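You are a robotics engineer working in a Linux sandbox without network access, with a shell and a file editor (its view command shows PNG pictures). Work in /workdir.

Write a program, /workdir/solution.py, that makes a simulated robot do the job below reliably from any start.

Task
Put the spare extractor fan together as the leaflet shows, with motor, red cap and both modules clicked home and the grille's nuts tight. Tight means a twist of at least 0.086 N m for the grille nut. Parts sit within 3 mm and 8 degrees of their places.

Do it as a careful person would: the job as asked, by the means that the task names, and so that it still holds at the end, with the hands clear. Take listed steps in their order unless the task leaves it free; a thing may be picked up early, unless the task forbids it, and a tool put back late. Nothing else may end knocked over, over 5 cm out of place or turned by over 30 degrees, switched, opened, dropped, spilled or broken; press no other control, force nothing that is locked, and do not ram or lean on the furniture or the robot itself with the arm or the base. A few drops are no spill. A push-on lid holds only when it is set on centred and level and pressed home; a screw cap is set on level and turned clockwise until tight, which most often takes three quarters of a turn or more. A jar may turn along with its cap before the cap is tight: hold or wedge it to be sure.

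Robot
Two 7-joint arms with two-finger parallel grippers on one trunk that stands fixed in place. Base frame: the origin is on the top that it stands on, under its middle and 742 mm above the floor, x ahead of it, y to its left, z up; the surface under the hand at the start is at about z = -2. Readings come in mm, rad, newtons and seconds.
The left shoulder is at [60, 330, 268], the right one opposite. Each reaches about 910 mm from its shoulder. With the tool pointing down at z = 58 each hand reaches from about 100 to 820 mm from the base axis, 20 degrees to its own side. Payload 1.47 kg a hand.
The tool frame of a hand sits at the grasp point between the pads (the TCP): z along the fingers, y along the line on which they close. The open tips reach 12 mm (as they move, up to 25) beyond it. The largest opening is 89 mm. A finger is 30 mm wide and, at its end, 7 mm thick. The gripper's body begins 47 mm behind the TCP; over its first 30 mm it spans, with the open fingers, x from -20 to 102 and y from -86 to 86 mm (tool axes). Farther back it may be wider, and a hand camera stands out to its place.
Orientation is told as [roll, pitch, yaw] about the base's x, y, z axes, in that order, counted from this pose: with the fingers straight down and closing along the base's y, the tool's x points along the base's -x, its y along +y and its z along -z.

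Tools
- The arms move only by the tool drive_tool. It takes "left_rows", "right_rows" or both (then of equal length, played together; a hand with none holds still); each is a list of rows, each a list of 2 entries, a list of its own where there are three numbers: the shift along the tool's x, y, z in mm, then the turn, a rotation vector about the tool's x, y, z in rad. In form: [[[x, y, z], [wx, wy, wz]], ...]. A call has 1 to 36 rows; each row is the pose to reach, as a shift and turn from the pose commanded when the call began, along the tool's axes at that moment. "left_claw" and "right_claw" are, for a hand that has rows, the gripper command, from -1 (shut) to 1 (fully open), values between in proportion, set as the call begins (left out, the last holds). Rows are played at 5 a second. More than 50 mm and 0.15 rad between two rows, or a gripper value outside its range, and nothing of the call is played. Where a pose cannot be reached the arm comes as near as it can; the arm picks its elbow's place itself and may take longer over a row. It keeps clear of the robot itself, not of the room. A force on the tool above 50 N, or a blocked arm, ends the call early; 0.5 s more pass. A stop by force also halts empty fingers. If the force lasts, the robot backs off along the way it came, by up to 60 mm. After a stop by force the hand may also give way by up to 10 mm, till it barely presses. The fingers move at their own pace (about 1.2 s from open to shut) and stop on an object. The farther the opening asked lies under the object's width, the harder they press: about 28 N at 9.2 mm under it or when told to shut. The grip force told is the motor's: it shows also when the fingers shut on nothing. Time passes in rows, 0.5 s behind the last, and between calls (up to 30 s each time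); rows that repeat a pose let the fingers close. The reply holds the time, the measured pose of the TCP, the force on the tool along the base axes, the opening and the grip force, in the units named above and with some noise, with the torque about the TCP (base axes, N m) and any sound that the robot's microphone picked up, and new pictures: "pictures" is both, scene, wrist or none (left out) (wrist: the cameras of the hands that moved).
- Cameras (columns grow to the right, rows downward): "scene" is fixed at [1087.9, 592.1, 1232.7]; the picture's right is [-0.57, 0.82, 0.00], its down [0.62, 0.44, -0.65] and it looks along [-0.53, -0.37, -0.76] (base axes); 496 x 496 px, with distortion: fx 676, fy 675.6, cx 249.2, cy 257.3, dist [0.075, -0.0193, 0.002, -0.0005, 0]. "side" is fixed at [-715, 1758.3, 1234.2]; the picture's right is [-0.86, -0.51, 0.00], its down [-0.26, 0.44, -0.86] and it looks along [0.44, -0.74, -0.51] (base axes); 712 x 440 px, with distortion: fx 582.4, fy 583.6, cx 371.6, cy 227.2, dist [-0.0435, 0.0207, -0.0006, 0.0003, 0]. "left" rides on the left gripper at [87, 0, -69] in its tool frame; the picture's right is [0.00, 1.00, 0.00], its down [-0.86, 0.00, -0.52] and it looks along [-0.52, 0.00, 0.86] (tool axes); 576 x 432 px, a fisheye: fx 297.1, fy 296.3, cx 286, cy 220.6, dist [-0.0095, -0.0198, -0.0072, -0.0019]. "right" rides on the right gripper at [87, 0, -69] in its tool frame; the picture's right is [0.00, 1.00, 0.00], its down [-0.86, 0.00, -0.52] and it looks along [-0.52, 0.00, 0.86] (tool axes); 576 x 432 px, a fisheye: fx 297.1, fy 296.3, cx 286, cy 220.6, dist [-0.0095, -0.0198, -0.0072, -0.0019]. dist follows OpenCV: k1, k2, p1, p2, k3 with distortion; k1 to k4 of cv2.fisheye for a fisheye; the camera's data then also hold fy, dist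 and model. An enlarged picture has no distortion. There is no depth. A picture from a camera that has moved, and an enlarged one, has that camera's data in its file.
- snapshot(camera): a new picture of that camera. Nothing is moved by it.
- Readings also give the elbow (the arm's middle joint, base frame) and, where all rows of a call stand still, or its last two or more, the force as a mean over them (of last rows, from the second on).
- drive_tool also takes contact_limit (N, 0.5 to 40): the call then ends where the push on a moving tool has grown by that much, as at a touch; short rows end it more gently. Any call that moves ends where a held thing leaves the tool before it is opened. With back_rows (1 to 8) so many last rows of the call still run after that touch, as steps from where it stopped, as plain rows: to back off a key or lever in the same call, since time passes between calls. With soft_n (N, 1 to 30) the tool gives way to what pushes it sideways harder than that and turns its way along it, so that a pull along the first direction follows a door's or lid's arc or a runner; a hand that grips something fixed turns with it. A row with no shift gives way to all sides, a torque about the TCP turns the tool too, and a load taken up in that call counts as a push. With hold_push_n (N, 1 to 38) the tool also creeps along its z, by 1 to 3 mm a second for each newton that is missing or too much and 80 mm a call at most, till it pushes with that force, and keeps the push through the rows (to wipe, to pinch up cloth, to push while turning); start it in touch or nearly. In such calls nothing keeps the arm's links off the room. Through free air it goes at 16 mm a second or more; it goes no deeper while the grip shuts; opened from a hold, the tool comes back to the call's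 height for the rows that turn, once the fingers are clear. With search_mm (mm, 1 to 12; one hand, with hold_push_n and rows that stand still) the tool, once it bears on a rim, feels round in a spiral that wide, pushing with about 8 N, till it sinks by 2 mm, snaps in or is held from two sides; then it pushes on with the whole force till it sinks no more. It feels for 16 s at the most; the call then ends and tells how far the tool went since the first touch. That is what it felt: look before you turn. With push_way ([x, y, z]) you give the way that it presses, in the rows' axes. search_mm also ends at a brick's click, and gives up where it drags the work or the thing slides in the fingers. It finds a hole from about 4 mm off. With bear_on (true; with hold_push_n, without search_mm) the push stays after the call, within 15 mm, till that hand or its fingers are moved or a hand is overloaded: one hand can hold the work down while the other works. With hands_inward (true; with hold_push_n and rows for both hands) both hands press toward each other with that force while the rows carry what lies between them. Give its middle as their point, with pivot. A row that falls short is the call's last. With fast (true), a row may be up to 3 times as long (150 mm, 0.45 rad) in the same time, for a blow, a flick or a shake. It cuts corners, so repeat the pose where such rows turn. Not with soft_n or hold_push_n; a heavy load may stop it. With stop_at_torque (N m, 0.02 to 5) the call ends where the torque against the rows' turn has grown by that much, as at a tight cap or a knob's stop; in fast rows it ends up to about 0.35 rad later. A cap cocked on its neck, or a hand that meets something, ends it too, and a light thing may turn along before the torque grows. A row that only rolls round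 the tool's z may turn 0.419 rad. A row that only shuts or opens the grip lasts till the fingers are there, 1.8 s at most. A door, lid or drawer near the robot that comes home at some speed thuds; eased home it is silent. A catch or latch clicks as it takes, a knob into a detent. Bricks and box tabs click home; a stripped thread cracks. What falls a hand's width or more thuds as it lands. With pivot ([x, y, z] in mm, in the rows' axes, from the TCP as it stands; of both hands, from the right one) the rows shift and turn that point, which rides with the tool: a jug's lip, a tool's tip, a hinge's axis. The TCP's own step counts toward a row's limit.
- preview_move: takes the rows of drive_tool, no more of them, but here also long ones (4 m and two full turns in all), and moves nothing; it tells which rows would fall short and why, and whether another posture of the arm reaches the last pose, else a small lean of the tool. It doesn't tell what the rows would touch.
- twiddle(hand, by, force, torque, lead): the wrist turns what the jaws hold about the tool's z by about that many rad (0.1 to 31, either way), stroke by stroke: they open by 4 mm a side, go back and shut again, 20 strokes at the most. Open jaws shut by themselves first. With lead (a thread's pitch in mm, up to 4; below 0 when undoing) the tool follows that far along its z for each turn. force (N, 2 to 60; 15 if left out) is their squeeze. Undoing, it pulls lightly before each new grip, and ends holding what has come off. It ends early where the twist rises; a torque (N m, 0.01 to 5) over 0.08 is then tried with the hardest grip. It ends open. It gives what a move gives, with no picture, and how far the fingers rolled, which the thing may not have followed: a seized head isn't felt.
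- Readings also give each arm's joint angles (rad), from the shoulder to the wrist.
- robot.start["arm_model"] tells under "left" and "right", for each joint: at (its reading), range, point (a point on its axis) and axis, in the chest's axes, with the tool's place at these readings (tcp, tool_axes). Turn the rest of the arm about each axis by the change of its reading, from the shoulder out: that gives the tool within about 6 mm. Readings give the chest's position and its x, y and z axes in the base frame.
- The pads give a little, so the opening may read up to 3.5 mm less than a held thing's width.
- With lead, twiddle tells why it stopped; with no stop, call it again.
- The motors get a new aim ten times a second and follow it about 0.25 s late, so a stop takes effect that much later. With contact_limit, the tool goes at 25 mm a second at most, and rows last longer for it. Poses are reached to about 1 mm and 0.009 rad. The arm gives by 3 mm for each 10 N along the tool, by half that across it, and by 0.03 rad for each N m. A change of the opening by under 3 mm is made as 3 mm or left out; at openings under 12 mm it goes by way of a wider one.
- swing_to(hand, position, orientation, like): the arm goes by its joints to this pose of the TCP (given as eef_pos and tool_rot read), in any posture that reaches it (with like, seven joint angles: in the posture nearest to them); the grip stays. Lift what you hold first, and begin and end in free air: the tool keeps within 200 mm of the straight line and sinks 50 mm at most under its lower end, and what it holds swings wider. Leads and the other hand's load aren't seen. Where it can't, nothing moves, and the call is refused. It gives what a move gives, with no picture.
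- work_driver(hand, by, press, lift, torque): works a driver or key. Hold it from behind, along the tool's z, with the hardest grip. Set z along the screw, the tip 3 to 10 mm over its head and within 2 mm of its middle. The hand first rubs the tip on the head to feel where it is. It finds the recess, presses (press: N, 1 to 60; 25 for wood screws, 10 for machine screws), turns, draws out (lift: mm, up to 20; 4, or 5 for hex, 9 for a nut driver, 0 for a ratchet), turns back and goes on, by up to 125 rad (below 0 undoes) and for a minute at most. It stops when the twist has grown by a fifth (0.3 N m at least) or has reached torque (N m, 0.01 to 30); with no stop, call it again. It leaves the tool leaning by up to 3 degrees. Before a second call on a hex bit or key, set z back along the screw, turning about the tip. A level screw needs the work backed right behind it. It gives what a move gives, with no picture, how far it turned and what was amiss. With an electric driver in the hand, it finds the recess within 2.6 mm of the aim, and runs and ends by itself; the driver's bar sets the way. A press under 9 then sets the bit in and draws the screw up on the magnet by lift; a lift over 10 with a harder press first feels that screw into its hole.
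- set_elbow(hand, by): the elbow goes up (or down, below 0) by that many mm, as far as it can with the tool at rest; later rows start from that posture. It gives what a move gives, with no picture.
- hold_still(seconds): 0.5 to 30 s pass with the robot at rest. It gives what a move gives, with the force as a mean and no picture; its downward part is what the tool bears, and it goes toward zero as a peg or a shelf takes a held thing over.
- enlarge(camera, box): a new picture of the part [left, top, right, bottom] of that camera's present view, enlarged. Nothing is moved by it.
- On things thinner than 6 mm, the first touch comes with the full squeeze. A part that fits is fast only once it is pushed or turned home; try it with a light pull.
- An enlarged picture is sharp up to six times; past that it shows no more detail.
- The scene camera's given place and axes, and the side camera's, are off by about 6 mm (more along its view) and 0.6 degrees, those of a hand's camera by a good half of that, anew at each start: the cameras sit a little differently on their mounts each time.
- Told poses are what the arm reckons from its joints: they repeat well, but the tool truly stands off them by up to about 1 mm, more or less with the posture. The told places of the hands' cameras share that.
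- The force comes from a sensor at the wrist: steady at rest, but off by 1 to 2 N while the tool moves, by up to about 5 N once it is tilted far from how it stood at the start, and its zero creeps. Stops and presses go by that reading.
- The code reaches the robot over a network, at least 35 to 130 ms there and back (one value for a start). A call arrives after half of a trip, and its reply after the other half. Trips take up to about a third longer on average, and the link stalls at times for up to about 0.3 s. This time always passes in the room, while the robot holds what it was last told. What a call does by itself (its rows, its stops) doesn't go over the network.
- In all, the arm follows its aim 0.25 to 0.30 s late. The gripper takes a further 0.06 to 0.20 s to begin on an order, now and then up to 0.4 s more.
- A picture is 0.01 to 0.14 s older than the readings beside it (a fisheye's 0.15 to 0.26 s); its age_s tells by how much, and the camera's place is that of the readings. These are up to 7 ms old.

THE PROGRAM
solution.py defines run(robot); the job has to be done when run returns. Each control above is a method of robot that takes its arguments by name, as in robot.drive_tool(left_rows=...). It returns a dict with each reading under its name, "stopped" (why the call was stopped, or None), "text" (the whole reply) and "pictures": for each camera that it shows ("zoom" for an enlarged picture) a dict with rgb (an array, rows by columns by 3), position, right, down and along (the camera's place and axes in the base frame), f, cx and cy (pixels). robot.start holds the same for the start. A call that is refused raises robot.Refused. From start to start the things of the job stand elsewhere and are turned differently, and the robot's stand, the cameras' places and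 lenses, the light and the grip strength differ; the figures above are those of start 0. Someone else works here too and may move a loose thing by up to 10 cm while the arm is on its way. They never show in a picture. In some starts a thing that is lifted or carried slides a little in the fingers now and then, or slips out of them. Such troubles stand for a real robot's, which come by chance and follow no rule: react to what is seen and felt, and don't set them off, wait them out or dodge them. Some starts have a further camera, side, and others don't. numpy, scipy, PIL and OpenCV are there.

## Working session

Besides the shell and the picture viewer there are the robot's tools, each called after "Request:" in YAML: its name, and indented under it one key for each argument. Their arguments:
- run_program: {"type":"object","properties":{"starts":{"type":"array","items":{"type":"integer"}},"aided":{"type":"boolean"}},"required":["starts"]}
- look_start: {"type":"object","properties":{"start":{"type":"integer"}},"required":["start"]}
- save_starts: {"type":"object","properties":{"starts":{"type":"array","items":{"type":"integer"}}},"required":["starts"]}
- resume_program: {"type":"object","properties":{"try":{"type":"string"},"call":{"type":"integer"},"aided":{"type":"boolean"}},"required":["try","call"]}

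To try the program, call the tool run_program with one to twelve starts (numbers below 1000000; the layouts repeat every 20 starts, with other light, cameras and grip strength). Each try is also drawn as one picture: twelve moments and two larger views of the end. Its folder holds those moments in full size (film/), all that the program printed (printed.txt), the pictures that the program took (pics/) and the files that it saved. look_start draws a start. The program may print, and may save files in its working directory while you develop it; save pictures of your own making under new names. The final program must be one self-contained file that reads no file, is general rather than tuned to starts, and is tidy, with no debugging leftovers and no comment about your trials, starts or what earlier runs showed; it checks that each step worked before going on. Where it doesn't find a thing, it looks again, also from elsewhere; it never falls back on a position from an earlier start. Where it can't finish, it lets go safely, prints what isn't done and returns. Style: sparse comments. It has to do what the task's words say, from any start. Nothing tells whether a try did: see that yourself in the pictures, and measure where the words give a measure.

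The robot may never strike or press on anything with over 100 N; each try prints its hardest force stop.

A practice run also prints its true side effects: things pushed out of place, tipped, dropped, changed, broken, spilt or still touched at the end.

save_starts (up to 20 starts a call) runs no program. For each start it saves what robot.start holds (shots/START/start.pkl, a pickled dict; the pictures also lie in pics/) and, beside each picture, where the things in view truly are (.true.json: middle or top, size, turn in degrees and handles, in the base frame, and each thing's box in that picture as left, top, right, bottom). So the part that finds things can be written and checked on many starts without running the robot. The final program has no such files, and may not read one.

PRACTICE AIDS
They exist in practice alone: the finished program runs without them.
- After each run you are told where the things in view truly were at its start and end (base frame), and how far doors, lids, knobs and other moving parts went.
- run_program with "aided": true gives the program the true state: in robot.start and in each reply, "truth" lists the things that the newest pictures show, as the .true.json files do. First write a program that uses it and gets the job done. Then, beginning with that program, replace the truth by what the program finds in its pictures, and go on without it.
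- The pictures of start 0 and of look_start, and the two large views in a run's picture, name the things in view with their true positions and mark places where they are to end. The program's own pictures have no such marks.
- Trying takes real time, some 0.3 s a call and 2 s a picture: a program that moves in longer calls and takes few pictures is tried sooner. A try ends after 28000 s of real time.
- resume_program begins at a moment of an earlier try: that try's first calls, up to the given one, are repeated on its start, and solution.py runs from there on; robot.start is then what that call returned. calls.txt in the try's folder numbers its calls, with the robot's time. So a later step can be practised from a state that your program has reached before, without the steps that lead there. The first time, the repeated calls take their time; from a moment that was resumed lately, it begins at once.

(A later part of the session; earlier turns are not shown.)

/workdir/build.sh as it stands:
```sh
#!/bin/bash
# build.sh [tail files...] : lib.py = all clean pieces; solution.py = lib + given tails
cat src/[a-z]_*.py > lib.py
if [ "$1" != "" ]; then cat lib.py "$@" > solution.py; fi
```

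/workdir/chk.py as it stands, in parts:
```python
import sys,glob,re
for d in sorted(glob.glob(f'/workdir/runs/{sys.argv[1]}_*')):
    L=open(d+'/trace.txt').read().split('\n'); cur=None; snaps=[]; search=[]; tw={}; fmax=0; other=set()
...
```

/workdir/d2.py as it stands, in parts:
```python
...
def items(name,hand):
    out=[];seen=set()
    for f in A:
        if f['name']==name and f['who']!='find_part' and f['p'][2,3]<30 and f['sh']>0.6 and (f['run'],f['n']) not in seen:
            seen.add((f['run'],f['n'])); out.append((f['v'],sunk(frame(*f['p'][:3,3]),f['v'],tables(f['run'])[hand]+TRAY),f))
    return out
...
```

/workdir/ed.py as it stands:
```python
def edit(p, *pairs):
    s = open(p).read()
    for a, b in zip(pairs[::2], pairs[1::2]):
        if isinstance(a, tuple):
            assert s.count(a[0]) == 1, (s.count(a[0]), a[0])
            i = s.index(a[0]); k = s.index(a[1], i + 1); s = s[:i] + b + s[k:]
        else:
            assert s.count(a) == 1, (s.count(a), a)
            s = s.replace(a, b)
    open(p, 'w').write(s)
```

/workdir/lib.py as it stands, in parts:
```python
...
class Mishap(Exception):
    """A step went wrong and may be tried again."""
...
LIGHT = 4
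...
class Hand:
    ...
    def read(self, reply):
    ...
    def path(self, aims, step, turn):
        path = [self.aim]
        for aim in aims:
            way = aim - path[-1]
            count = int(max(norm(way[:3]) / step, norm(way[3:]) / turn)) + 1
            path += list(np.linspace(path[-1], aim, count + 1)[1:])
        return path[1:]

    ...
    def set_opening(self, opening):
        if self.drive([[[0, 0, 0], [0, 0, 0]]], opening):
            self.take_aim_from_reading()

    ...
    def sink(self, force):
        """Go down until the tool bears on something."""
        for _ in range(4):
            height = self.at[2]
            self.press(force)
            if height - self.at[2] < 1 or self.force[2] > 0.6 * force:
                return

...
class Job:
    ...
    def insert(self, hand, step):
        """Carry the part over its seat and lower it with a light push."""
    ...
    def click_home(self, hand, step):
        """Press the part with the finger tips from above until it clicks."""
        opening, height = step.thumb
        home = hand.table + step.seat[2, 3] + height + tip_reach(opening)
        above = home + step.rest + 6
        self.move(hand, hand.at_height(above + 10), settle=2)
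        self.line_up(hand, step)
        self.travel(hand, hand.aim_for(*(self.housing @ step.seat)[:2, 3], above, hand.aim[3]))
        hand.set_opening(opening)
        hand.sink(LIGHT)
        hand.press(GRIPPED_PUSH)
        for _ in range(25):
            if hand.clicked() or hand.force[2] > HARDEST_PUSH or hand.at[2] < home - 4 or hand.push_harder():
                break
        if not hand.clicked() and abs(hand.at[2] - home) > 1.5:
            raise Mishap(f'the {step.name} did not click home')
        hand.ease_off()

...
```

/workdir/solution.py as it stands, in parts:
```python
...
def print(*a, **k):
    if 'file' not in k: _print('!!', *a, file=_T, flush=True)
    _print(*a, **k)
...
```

```bash
cd /workdir && cat > /tmp/e.py <<'EOF'
import sys; sys.path.insert(0,'/workdir')
from ed import edit
edit('/workdir/src/f_job.py',
'''        hand.set_opening(opening)
        hand.sink(LIGHT)
''','''        hand.set_opening(opening)
        hand.sink(LIGHT)
        if hand.at[2] > home + step.rest + 2:
            raise Mishap(f'the {step.name} stands too high to be pressed home')
''')
EOF
python3 /tmp/e.py && ./build.sh && cp lib.py solution.py && cp -r src src_bak11 && python3 -c "import solution" && awk 'length>120' solution.py | wc -l && wc -l solution.py && python3 - <<'EOF'
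import ast,re,collections
s=open('/workdir/solution.py').read(); t=ast.parse(s)
w=collections.Counter(re.findall(r'[A-Za-z_]\w*',s))
names={n.name for n in ast.walk(t) if isinstance(n,(ast.FunctionDef,ast.ClassDef))}|{n.id for n in ast.walk(t) if isinstance(n,ast.Name) and isinstance(n.ctx,ast.Store)}|{a.asname or a.name for n in ast.walk(t) if isinstance(n,(ast.Import,ast.ImportFrom)) for a in n.names}
print('unused:',[n for n in names if w[n]<2]); print(re.findall(r'open\(|pickle|truth|TEST',s))
EOF
head -22 solution.py; grep -n "#" solution.py | grep -v "# --" | cut -c1-140
python3 - <<'EOF'
import glob,re
# height after the light touch, over the final height, in click_home
out={}
for f in glob.glob('/workdir/runs/04[2-5]*/trace.txt'):
    L=open(f).read().split('\n')
    for i,l in enumerate(L):
        if l.startswith('== click_home'):
            seg=[]
            for x in L[i+1:]:
                if x.startswith(('==','!!')): break
                seg.append(x)
            z=lambda x:float(x.split('>')[1].split()[2])
            a=[x for x in seg if 'hold_push_n=4' in x]; b=[x for x in seg if 'hold_push_n=1 ' in x]
            if a and b: out.setdefault(l.split()[3],[]).append(round(z(a[-1])-z(b[-1]),1))
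print({k:(min(v),max(v),len(v)) for k,v in out.items()})
EOF
```

```text
0
1482 solution.py
unused: []
[]
"""Assemble the extractor fan: motor, impeller, cap, two modules, grille and two nuts.

Things are found by their colours, measured by fitting edge models to enlarged pictures of the
hand cameras, and put in place by touch. Lengths are in mm; a pose is a 4 x 4 matrix.
"""
from contextlib import suppress
from dataclasses import dataclass, field
from functools import cached_property
from itertools import product
from operator import itemgetter

import cv2
import numpy as np
from scipy.ndimage import uniform_filter1d
from scipy.optimize import least_squares
from scipy.spatial import ConvexHull
from scipy.spatial.transform import Rotation

PI = np.pi
inv = np.linalg.inv
norm = np.linalg.norm

335:        # The root evens out the contrast of dark and bright things.
481:        # A wall that is seen nearly edge-on shows a second edge close to the true one.
499:    # Each view is a little off on its own, as the arm's poses are.
517:        # A squat part looks much the same when it lies on another side.
673:            # Readings scatter round the commanded pose, so their running mean recovers it.
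1309:        # The grille hides the housing from its own hand.
{'motor': (0.1, 1.4, 32), 'damp': (1.8, 5.8, 32), 'timer': (2.3, 6.2, 32), 'red': (-0.2, 1.4, 21)}
```

Request:
run_program:
  starts: [700,702,704,707,708,710,711,712,714,716,717,718]

```text
start 700: the program ran to its end; ended at 806 s after 495 calls; force stops 0; side effects: none; picture: runs/046_start700/film.png
truly, at the start (base frame, mm): spare fan housing middle [346.0, 60.0, 35.0], turned -87.0 degrees; fan impeller middle [419.0, 393.0, 5.0], turned -83.0 degrees; fan grille middle [332.0, -208.0, 16.0], turned -81.0 degrees; fan motor middle [313.0, 262.0, 25.0], turned -83.0 degrees; impeller cap middle [306.0, 332.0, 2.0], turned -83.0 degrees; timer module middle [297.0, 401.0, 12.0], turned -83.0 degrees; damp sensor module middle [434.0, 278.0, 12.0], turned -83.0 degrees; grille nut middle [203.0, -177.0, 2.0], turned -81.0 degrees; grille nut middle [218.0, -276.0, 2.0], turned -81.0 degrees; fan parts tray middle [366.0, 335.0, -4.0], turned -83.0 degrees; fan cover tray middle [287.0, -215.0, -4.0], turned -81.0 degrees; fan leaflet middle [617.0, 66.0, 123.0], turned -95.0 degrees
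truly, at the end (base frame, mm): spare fan housing middle [345.0, 59.0, 35.0], turned -88.0 degrees; fan impeller middle [346.0, 60.0, 37.0], turned -89.0 degrees; fan grille middle [346.0, 59.0, 62.0], turned -88.0 degrees; fan motor middle [343.0, 59.0, 25.0], turned -88.0 degrees; impeller cap middle [345.0, 59.0, 57.0], turned -81.0 degrees; timer module middle [343.0, 132.0, 44.0], turned -89.0 degrees; damp sensor module middle [347.0, -14.0, 44.0], turned -88.0 degrees; grille nut middle [402.0, -13.0, 76.0], turned -75.0 degrees; grille nut middle [288.0, 132.0, 76.0], turned 0.0 degrees; fan parts tray middle [366.0, 334.0, -4.0], turned -83.0 degrees; fan cover tray middle [287.0, -215.0, -4.0], turned -81.0 degrees
Trying the motor again: the motor slipped out of the fingers.
The fan is put together.

start 702: the program ran to its end; ended at 837 s after 495 calls; force stops 0; side effects: none; picture: runs/046_start702/film.png
truly, at the start (base frame, mm): spare fan housing middle [264.0, 93.0, 36.0], turned -84.0 degrees; fan impeller middle [312.0, 415.0, 6.0], turned -85.0 degrees; fan grille middle [351.0, -200.0, 17.0], turned -83.0 degrees; fan motor middle [201.0, 288.0, 26.0], turned -85.0 degrees; impeller cap middle [197.0, 358.0, 3.0], turned -85.0 degrees; timer module middle [190.0, 428.0, 12.0], turned -85.0 degrees; damp sensor module middle [323.0, 300.0, 12.0], turned -85.0 degrees; grille nut middle [223.0, -166.0, 3.0], turned -83.0 degrees; grille nut middle [235.0, -266.0, 3.0], turned -83.0 degrees; fan leaflet middle [534.0, 115.0, 124.0], turned -86.0 degrees; fan parts tray middle [257.0, 359.0, -3.0], turned -85.0 degrees; fan cover tray middle [306.0, -206.0, -3.0], turned -83.0 degrees
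truly, at the end (base frame, mm): spare fan housing middle [262.0, 99.0, 36.0], turned -86.0 degrees; fan impeller middle [262.0, 100.0, 38.0], turned -86.0 degrees; fan grille middle [262.0, 98.0, 63.0], turned -86.0 degrees; fan motor middle [260.0, 99.0, 26.0], turned -86.0 degrees; impeller cap middle [262.0, 99.0, 57.0], turned -34.0 degrees; timer module middle [257.0, 171.0, 44.0], turned -85.0 degrees; damp sensor module middle [268.0, 26.0, 44.0], turned -85.0 degrees; grille nut middle [323.0, 29.0, 77.0], turned -86.0 degrees; grille nut middle [202.0, 168.0, 77.0], turned 31.0 degrees; fan parts tray middle [257.0, 359.0, -3.0], turned -85.0 degrees; fan cover tray middle [306.0, -206.0, -3.0], turned -83.0 degrees; fan leaflet middle [534.0, 115.0, 124.0], turned -86.0 degrees
The fan is put together.

start 704: the program ran to its end; ended at 837 s after 487 calls; force stops 0; side effects: none; picture: runs/046_start704/film.png
truly, at the start (base frame, mm): spare fan housing middle [374.0, -77.0, 43.0], turned 83.0 degrees; fan impeller middle [420.0, 232.0, 13.0], turned -95.0 degrees; fan grille middle [357.0, -370.0, 24.0], turned -100.0 degrees; fan motor middle [288.0, 127.0, 33.0], turned -95.0 degrees; impeller cap middle [296.0, 197.0, 10.0], turned -95.0 degrees; timer module middle [303.0, 267.0, 20.0], turned -95.0 degrees; damp sensor module middle [410.0, 116.0, 20.0], turned -95.0 degrees; grille nut middle [245.0, -298.0, 10.0], turned -100.0 degrees; grille nut middle [227.0, -397.0, 10.0], turned -100.0 degrees; fan cover tray middle [312.0, -362.0, 4.0], turned -100.0 degrees; fan parts tray middle [356.0, 187.0, 4.0], turned -95.0 degrees; fan leaflet middle [611.0, -86.0, 131.0], turned -91.0 degrees
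truly, at the end (base frame, mm): spare fan housing middle [371.0, -75.0, 43.0], turned 82.0 degrees; fan impeller middle [371.0, -76.0, 46.0], turned 82.0 degrees; fan grille middle [371.0, -75.0, 70.0], turned 82.0 degrees; fan motor middle [373.0, -76.0, 34.0], turned 86.0 degrees; impeller cap middle [371.0, -75.0, 65.0], turned -104.0 degrees; timer module middle [360.0, -148.0, 52.0], turned 82.0 degrees; damp sensor module middle [382.0, -3.0, 53.0], turned 82.0 degrees; grille nut middle [415.0, -157.0, 84.0], turned -60.0 degrees; grille nut middle [327.0, 6.0, 84.0], turned 1.0 degrees; fan cover tray middle [312.0, -362.0, 4.0], turned -100.0 degrees; fan parts tray middle [356.0, 187.0, 4.0], turned -95.0 degrees
The fan is put together.

start 707: the program ran to its end; ended at 783 s after 488 calls; force stops 0; side effects: none; picture: runs/046_start707/film.png
truly, at the start (base frame, mm): spare fan housing middle [338.0, -58.0, 36.0], turned -95.0 degrees; fan impeller middle [417.0, 255.0, 6.0], turned -88.0 degrees; fan grille middle [377.0, -333.0, 17.0], turned -95.0 degrees; fan motor middle [300.0, 134.0, 26.0], turned -88.0 degrees; impeller cap middle [299.0, 204.0, 3.0], turned -88.0 degrees; timer module middle [296.0, 274.0, 13.0], turned -88.0 degrees; damp sensor module middle [422.0, 139.0, 13.0], turned -88.0 degrees; grille nut middle [259.0, -273.0, 3.0], turned -95.0 degrees; grille nut middle [251.0, -373.0, 3.0], turned -95.0 degrees; fan cover tray middle [333.0, -330.0, -3.0], turned -95.0 degrees; fan leaflet middle [615.0, -59.0, 124.0], turned -93.0 degrees; fan parts tray middle [359.0, 202.0, -3.0], turned -88.0 degrees
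truly, at the end (base frame, mm): spare fan housing middle [336.0, -61.0, 36.0], turned -98.0 degrees; fan impeller middle [336.0, -60.0, 38.0], turned -98.0 degrees; fan grille middle [335.0, -61.0, 63.0], turned -99.0 degrees; fan motor middle [333.0, -60.0, 26.0], turned -98.0 degrees; impeller cap middle [336.0, -61.0, 58.0], turned -96.0 degrees; timer module middle [346.0, 12.0, 45.0], turned -98.0 degrees; damp sensor module middle [325.0, -133.0, 45.0], turned -98.0 degrees; grille nut middle [292.0, 21.0, 77.0], turned -53.0 degrees; grille nut middle [379.0, -142.0, 77.0], turned 7.0 degrees; fan cover tray middle [333.0, -330.0, -3.0], turned -95.0 degrees; fan parts tray middle [359.0, 202.0, -3.0], turned -88.0 degrees
truly, parts that move: teal welcome box left inner wall turns from 90 (shut) to 0 (open) degrees: -0 at the start, -0 to -0 on the way, -0 at the end
Trying the impeller again: the impeller is not where it was.
The fan is put together.

start 708: the program ran to its end; ended at 835 s after 499 calls; force stops 0; side effects: none; picture: runs/046_start708/film.png
truly, at the start (base frame, mm): spare fan housing middle [330.0, 64.0, 40.0], turned -95.0 degrees; fan impeller middle [394.0, 367.0, 10.0], turned -94.0 degrees; fan grille middle [339.0, -212.0, 21.0], turned -103.0 degrees; fan motor middle [263.0, 260.0, 30.0], turned -94.0 degrees; impeller cap middle [271.0, 330.0, 7.0], turned -94.0 degrees; timer module middle [276.0, 400.0, 16.0], turned -94.0 degrees; damp sensor module middle [385.0, 252.0, 16.0], turned -94.0 degrees; grille nut middle [230.0, -136.0, 7.0], turned -103.0 degrees; grille nut middle [207.0, -233.0, 7.0], turned -103.0 degrees; fan leaflet middle [597.0, 85.0, 128.0], turned -89.0 degrees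; fan parts tray middle [330.0, 321.0, 1.0], turned -94.0 degrees; fan cover tray middle [295.0, -202.0, 1.0], turned -103.0 degrees
truly, at the end (base frame, mm): spare fan housing middle [331.0, 65.0, 40.0], turned -98.0 degrees; fan impeller middle [332.0, 65.0, 42.0], turned -98.0 degrees; fan grille middle [332.0, 65.0, 67.0], turned -98.0 degrees; fan motor middle [329.0, 65.0, 30.0], turned -98.0 degrees; impeller cap middle [331.0, 65.0, 61.0], turned -103.0 degrees; timer module middle [342.0, 137.0, 49.0], turned -98.0 degrees; damp sensor module middle [321.0, -8.0, 48.0], turned -98.0 degrees; grille nut middle [375.0, -17.0, 81.0], turned -102.0 degrees; grille nut middle [287.0, 146.0, 81.0], turned -32.0 degrees; fan parts tray middle [330.0, 321.0, 1.0], turned -94.0 degrees; fan cover tray middle [295.0, -202.0, 1.0], turned -103.0 degrees
Trying the timer module again: the timer module is not where it was.
The fan is put together.

start 710: the program ran to its end; ended at 775 s after 476 calls; force stops 0; side effects: none; picture: runs/046_start710/film.png
truly, at the start (base frame, mm): spare fan housing middle [356.0, 33.0, 44.0], turned -97.0 degrees; fan impeller middle [437.0, 357.0, 14.0], turned -91.0 degrees; fan grille middle [395.0, -229.0, 25.0], turned -91.0 degrees; fan motor middle [314.0, 243.0, 34.0], turned -91.0 degrees; impeller cap middle [317.0, 313.0, 11.0], turned -91.0 degrees; timer module middle [318.0, 383.0, 20.0], turned -91.0 degrees; damp sensor module middle [436.0, 241.0, 20.0], turned -91.0 degrees; grille nut middle [272.0, -178.0, 11.0], turned -91.0 degrees; grille nut middle [271.0, -278.0, 11.0], turned -91.0 degrees; fan parts tray middle [377.0, 307.0, 5.0], turned -91.0 degrees; fan leaflet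 middle [625.0, 32.0, 131.0], turned -93.0 degrees; fan cover tray middle [350.0, -229.0, 5.0], turned -91.0 degrees
truly, at the end (base frame, mm): spare fan housing middle [356.0, 34.0, 44.0], turned -97.0 degrees; fan impeller middle [356.0, 35.0, 46.0], turned -97.0 degrees; fan grille middle [355.0, 35.0, 71.0], turned -97.0 degrees; fan motor middle [353.0, 35.0, 34.0], turned -97.0 degrees; impeller cap middle [356.0, 34.0, 65.0], turned -94.0 degrees; timer module middle [365.0, 107.0, 52.0], turned -97.0 degrees; damp sensor module middle [347.0, -38.0, 52.0], turned -97.0 degrees; grille nut middle [310.0, 115.0, 85.0], turned -100.0 degrees; grille nut middle [401.0, -46.0, 85.0], turned -62.0 degrees; fan parts tray middle [377.0, 307.0, 5.0], turned -91.0 degrees; fan cover tray middle [350.0, -229.0, 5.0], turned -91.0 degrees
The fan is put together.

start 711: the program ran to its end; ended at 800 s after 493 calls; force stops 0; side effects: none; picture: runs/046_start711/film.png
truly, at the start (base frame, mm): spare fan housing middle [292.0, 18.0, 41.0], turned -86.0 degrees; fan impeller middle [329.0, 352.0, 11.0], turned -82.0 degrees; fan grille middle [332.0, -274.0, 22.0], turned -106.0 degrees; fan motor middle [224.0, 221.0, 31.0], turned -82.0 degrees; impeller cap middle [217.0, 290.0, 8.0], turned -82.0 degrees; timer module middle [207.0, 360.0, 17.0], turned -82.0 degrees; damp sensor module middle [346.0, 238.0, 17.0], turned -82.0 degrees; grille nut middle [228.0, -191.0, 8.0], turned -106.0 degrees; grille nut middle [200.0, -287.0, 8.0], turned -106.0 degrees; fan leaflet middle [557.0, 45.0, 129.0], turned -88.0 degrees; fan cover tray middle [289.0, -261.0, 2.0], turned -106.0 degrees; fan parts tray middle [277.0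, 294.0, 2.0], turned -82.0 degrees
truly, at the end (base frame, mm): spare fan housing middle [290.0, 19.0, 41.0], turned -88.0 degrees; fan impeller middle [291.0, 19.0, 43.0], turned -88.0 degrees; fan grille middle [290.0, 19.0, 68.0], turned -88.0 degrees; fan motor middle [288.0, 19.0, 31.0], turned -88.0 degrees; impeller cap middle [290.0, 19.0, 62.0], turned -110.0 degrees; timer module middle [288.0, 92.0, 50.0], turned -88.0 degrees; damp sensor module middle [292.0, -54.0, 49.0], turned -88.0 degrees; grille nut middle [233.0, 91.0, 82.0], turned -91.0 degrees; grille nut middle [347.0, -54.0, 82.0], turned -6.0 degrees; fan parts tray middle [277.0, 294.0, 2.0], turned -82.0 degrees; fan cover tray middle [289.0, -261.0, 2.0], turned -106.0 degrees
Trying the damp sensor module again: the damp sensor module is not where it was.
The fan is put together.

start 712: the program ran to its end; ended at 802 s after 466 calls; force stops 0; side effects: none; picture: runs/046_start712/film.png
truly, at the start (base frame, mm): spare fan housing middle [348.0, -69.0, 37.0], turned -76.0 degrees; fan impeller middle [375.0, 254.0, 7.0], turned -82.0 degrees; fan grille middle [383.0, -344.0, 18.0], turned -88.0 degrees; fan motor middle [271.0, 122.0, 27.0], turned -82.0 degrees; impeller cap middle [263.0, 192.0, 3.0], turned -82.0 degrees; timer module middle [253.0, 261.0, 13.0], turned -82.0 degrees; damp sensor module middle [392.0, 140.0, 13.0], turned -82.0 degrees; grille nut middle [259.0, -298.0, 4.0], turned -88.0 degrees; grille nut middle [262.0, -398.0, 4.0], turned -88.0 degrees; fan cover tray middle [338.0, -345.0, -2.0], turned -88.0 degrees; fan leaflet middle [622.0, -25.0, 124.0], turned -85.0 degrees; fan parts tray middle [323.0, 196.0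, -2.0], turned -82.0 degrees
truly, at the end (base frame, mm): spare fan housing middle [347.0, -72.0, 37.0], turned -77.0 degrees; fan impeller middle [347.0, -71.0, 39.0], turned -77.0 degrees; fan grille middle [347.0, -71.0, 64.0], turned -77.0 degrees; fan motor middle [344.0, -72.0, 27.0], turned -77.0 degrees; impeller cap middle [347.0, -72.0, 58.0], turned -84.0 degrees; timer module middle [331.0, 0.0, 46.0], turned -77.0 degrees; damp sensor module middle [363.0, -143.0, 45.0], turned -76.0 degrees; grille nut middle [277.0, -12.0, 78.0], turned -40.0 degrees; grille nut middle [417.0, -132.0, 78.0], turned -43.0 degrees; fan cover tray middle [338.0, -345.0, -2.0], turned -88.0 degrees; fan parts tray middle [323.0, 196.0, -2.0], turned -82.0 degrees
The fan is put together.

start 714: the program ran to its end; ended at 788 s after 492 calls; force stops 0; side effects: none; picture: runs/046_start714/film.png
truly, at the start (base frame, mm): spare fan housing middle [343.0, 117.0, 37.0], turned -101.0 degrees; fan impeller middle [424.0, 419.0, 7.0], turned -89.0 degrees; fan grille middle [317.0, -141.0, 18.0], turned -83.0 degrees; fan motor middle [304.0, 301.0, 27.0], turned -89.0 degrees; impeller cap middle [305.0, 371.0, 4.0], turned -89.0 degrees; timer module middle [304.0, 441.0, 13.0], turned -89.0 degrees; damp sensor module middle [426.0, 303.0, 13.0], turned -89.0 degrees; grille nut middle [189.0, -105.0, 4.0], turned -83.0 degrees; grille nut middle [201.0, -205.0, 4.0], turned -83.0 degrees; fan leaflet middle [607.0, 81.0, 125.0], turned -95.0 degrees; fan parts tray middle [365.0, 367.0, -2.0], turned -89.0 degrees; fan cover tray middle [273.0, -146.0, -2.0], turned -83.0 degrees
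truly, at the end (base frame, mm): spare fan housing middle [344.0, 116.0, 37.0], turned -101.0 degrees; fan impeller middle [344.0, 117.0, 39.0], turned -101.0 degrees; fan grille middle [345.0, 116.0, 64.0], turned -101.0 degrees; fan motor middle [342.0, 117.0, 27.0], turned -101.0 degrees; impeller cap middle [344.0, 116.0, 59.0], turned -41.0 degrees; timer module middle [358.0, 188.0, 46.0], turned -101.0 degrees; damp sensor module middle [330.0, 45.0, 46.0], turned -102.0 degrees; grille nut middle [383.0, 33.0, 78.0], turned -104.0 degrees; grille nut middle [305.0, 200.0, 78.0], turned -2.0 degrees; fan parts tray middle [365.0, 367.0, -2.0], turned -89.0 degrees; fan cover tray middle [273.0, -146.0, -2.0], turned -83.0 degrees
truly, parts that move: teal welcome box left outer wall turns from 90 (shut) to 0 (open) degrees: -0 at the start, -0 to -0 on the way, -0 at the end; teal welcome box left wall top turns from 90 (shut) to 0 (open) degrees: -0 at the start, -0 to -0 on the way, -0 at the end; teal welcome box left inner wall turns from 90 (shut) to 0 (open) degrees: -0 at the start, -0 to -0 on the way, -0 at the end
Trying the red cap again: the red cap is not where it was.
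The fan is put together.

start 716: the program ran to its end; ended at 789 s after 484 calls; force stops 0; side effects: none; picture: runs/046_start716/film.png
truly, at the start (base frame, mm): spare fan housing middle [361.0, 138.0, 44.0], turned -75.0 degrees; fan impeller middle [381.0, 436.0, 14.0], turned -86.0 degrees; fan grille middle [382.0, -170.0, 25.0], turned -99.0 degrees; fan motor middle [266.0, 313.0, 34.0], turned -86.0 degrees; impeller cap middle [264.0, 383.0, 11.0], turned -86.0 degrees; timer module middle [260.0, 453.0, 20.0], turned -86.0 degrees; damp sensor module middle [388.0, 321.0, 20.0], turned -86.0 degrees; grille nut middle [268.0, -101.0, 11.0], turned -99.0 degrees; grille nut middle [252.0, -200.0, 11.0], turned -99.0 degrees; fan leaflet middle [601.0, 71.0, 132.0], turned -86.0 degrees; fan cover tray middle [337.0, -163.0, 5.0], turned -99.0 degrees; fan parts tray middle [324.0, 382.0, 5.0], turned -86.0 degrees
truly, at the end (base frame, mm): spare fan housing middle [357.0, 140.0, 44.0], turned -79.0 degrees; fan impeller middle [357.0, 141.0, 46.0], turned -78.0 degrees; fan grille middle [357.0, 140.0, 71.0], turned -79.0 degrees; fan motor middle [355.0, 140.0, 34.0], turned -79.0 degrees; impeller cap middle [357.0, 140.0, 66.0], turned -90.0 degrees; timer module middle [343.0, 212.0, 52.0], turned -79.0 degrees; damp sensor module middle [370.0, 68.0, 53.0], turned -79.0 degrees; grille nut middle [425.0, 78.0, 85.0], turned -114.0 degrees; grille nut middle [289.0, 203.0, 85.0], turned -82.0 degrees; fan parts tray middle [324.0, 382.0, 5.0], turned -86.0 degrees; fan cover tray middle [337.0, -163.0, 5.0], turned -99.0 degrees
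truly, parts that move: teal welcome box left inner wall turns from 90 (shut) to 0 (open) degrees: -0 at the start, -0 to -0 on the way, -0 at the end
The fan is put together.

start 717: the program ran to its end; ended at 767 s after 479 calls; force stops 0; side effects: none; picture: runs/046_start717/film.png
truly, at the start (base frame, mm): spare fan housing middle [315.0, -25.0, 38.0], turned -103.0 degrees; fan impeller middle [395.0, 293.0, 8.0], turned -88.0 degrees; fan grille middle [335.0, -292.0, 19.0], turned -82.0 degrees; fan motor middle [276.0, 174.0, 28.0], turned -88.0 degrees; impeller cap middle [276.0, 244.0, 5.0], turned -88.0 degrees; timer module middle [274.0, 314.0, 14.0], turned -88.0 degrees; damp sensor module middle [398.0, 177.0, 14.0], turned -88.0 degrees; grille nut middle [207.0, -259.0, 5.0], turned -82.0 degrees; grille nut middle [220.0, -358.0, 5.0], turned -82.0 degrees; fan parts tray middle [336.0, 240.0, -1.0], turned -88.0 degrees; fan leaflet middle [586.0, -43.0, 126.0], turned -94.0 degrees; fan cover tray middle [291.0, -298.0, -1.0], turned -82.0 degrees
truly, at the end (base frame, mm): spare fan housing middle [315.0, -23.0, 38.0], turned -104.0 degrees; fan impeller middle [315.0, -22.0, 40.0], turned -105.0 degrees; fan grille middle [315.0, -23.0, 65.0], turned -104.0 degrees; fan motor middle [312.0, -22.0, 28.0], turned -104.0 degrees; impeller cap middle [315.0, -23.0, 59.0], turned -87.0 degrees; timer module middle [333.0, 48.0, 46.0], turned -104.0 degrees; damp sensor module middle [297.0, -94.0, 46.0], turned -105.0 degrees; grille nut middle [280.0, 62.0, 79.0], turned -1.0 degrees; grille nut middle [350.0, -108.0, 79.0], turned -2.0 degrees; fan cover tray middle [291.0, -298.0, -1.0], turned -82.0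 degrees; fan parts tray middle [336.0, 240.0, -1.0], turned -88.0 degrees
The fan is put together.

start 718: the program ran to its end; ended at 823 s after 505 calls; force stops 0; side effects: none; picture: runs/046_start718/film.png
truly, at the start (base frame, mm): spare fan housing middle [330.0, 91.0, 36.0], turned -103.0 degrees; fan impeller middle [420.0, 379.0, 6.0], turned -94.0 degrees; fan grille middle [355.0, -197.0, 17.0], turned -92.0 degrees; fan motor middle [290.0, 272.0, 26.0], turned -94.0 degrees; impeller cap middle [297.0, 342.0, 3.0], turned -94.0 degrees; timer module middle [302.0, 412.0, 12.0], turned -94.0 degrees; damp sensor module middle [412.0, 264.0, 12.0], turned -94.0 degrees; grille nut middle [234.0, -142.0, 3.0], turned -92.0 degrees; grille nut middle [230.0, -242.0, 3.0], turned -92.0 degrees; fan leaflet middle [601.0, 41.0, 124.0], turned -95.0 degrees; fan cover tray middle [310.0, -195.0, -3.0], turned -92.0 degrees; fan parts tray middle [357.0, 333.0, -3.0], turned -94.0 degrees
truly, at the end (base frame, mm): spare fan housing middle [328.0, 90.0, 36.0], turned -107.0 degrees; fan impeller middle [328.0, 91.0, 38.0], turned -97.0 degrees; fan grille middle [327.0, 90.0, 63.0], turned -107.0 degrees; fan motor middle [325.0, 91.0, 26.0], turned -107.0 degrees; impeller cap middle [328.0, 90.0, 58.0], turned -96.0 degrees; timer module middle [349.0, 160.0, 45.0], turned -107.0 degrees; damp sensor module middle [306.0, 21.0, 44.0], turned -107.0 degrees; grille nut middle [358.0, 3.0, 77.0], turned -102.0 degrees; grille nut middle [297.0, 177.0, 77.0], turned -74.0 degrees; fan parts tray middle [357.0, 333.0, -3.0], turned -94.0 degrees; fan cover tray middle [310.0, -195.0, -3.0], turned -92.0 degrees
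Trying the grille again: the grille slipped out of the fingers.
The fan is put together.
```

```bash
cd /workdir && cmp solution.py runs/046_start718/solution.py && cmp solution.py lib.py && echo same && python3 -c "
import cv2,numpy as np
a=[cv2.imread(f'runs/046_start{s}/film.png') for s in (700,718)]
cv2.imwrite('v/m.png',cv2.resize(np.hstack(a),None,fx=0.75,fy=0.75,interpolation=cv2.INTER_AREA))"
```

```text
same
```

View /workdir/v/m.png

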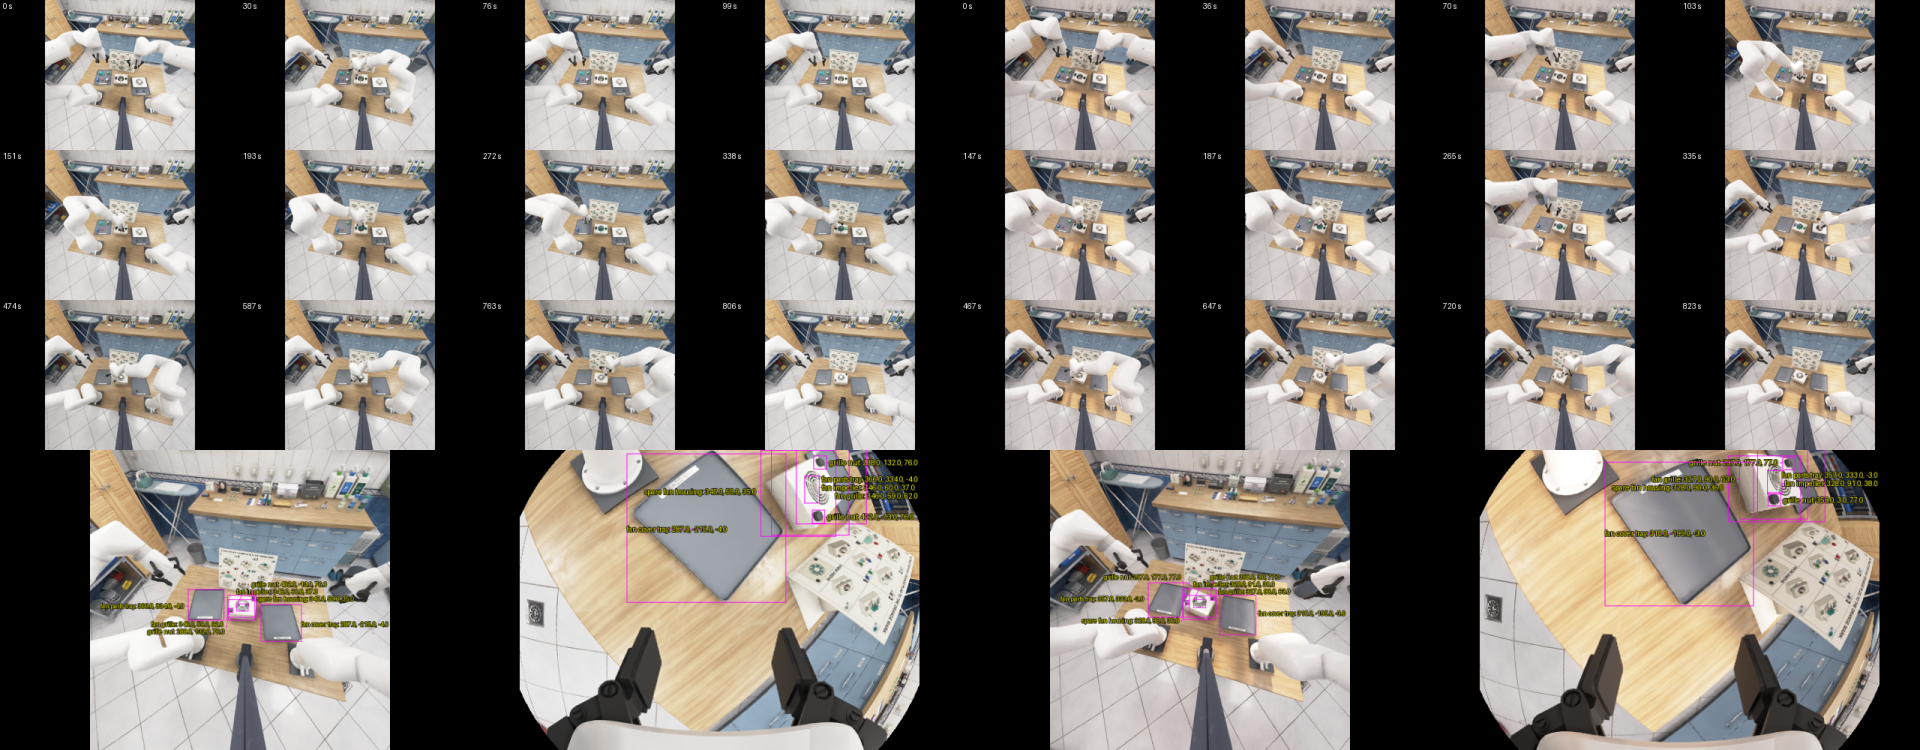

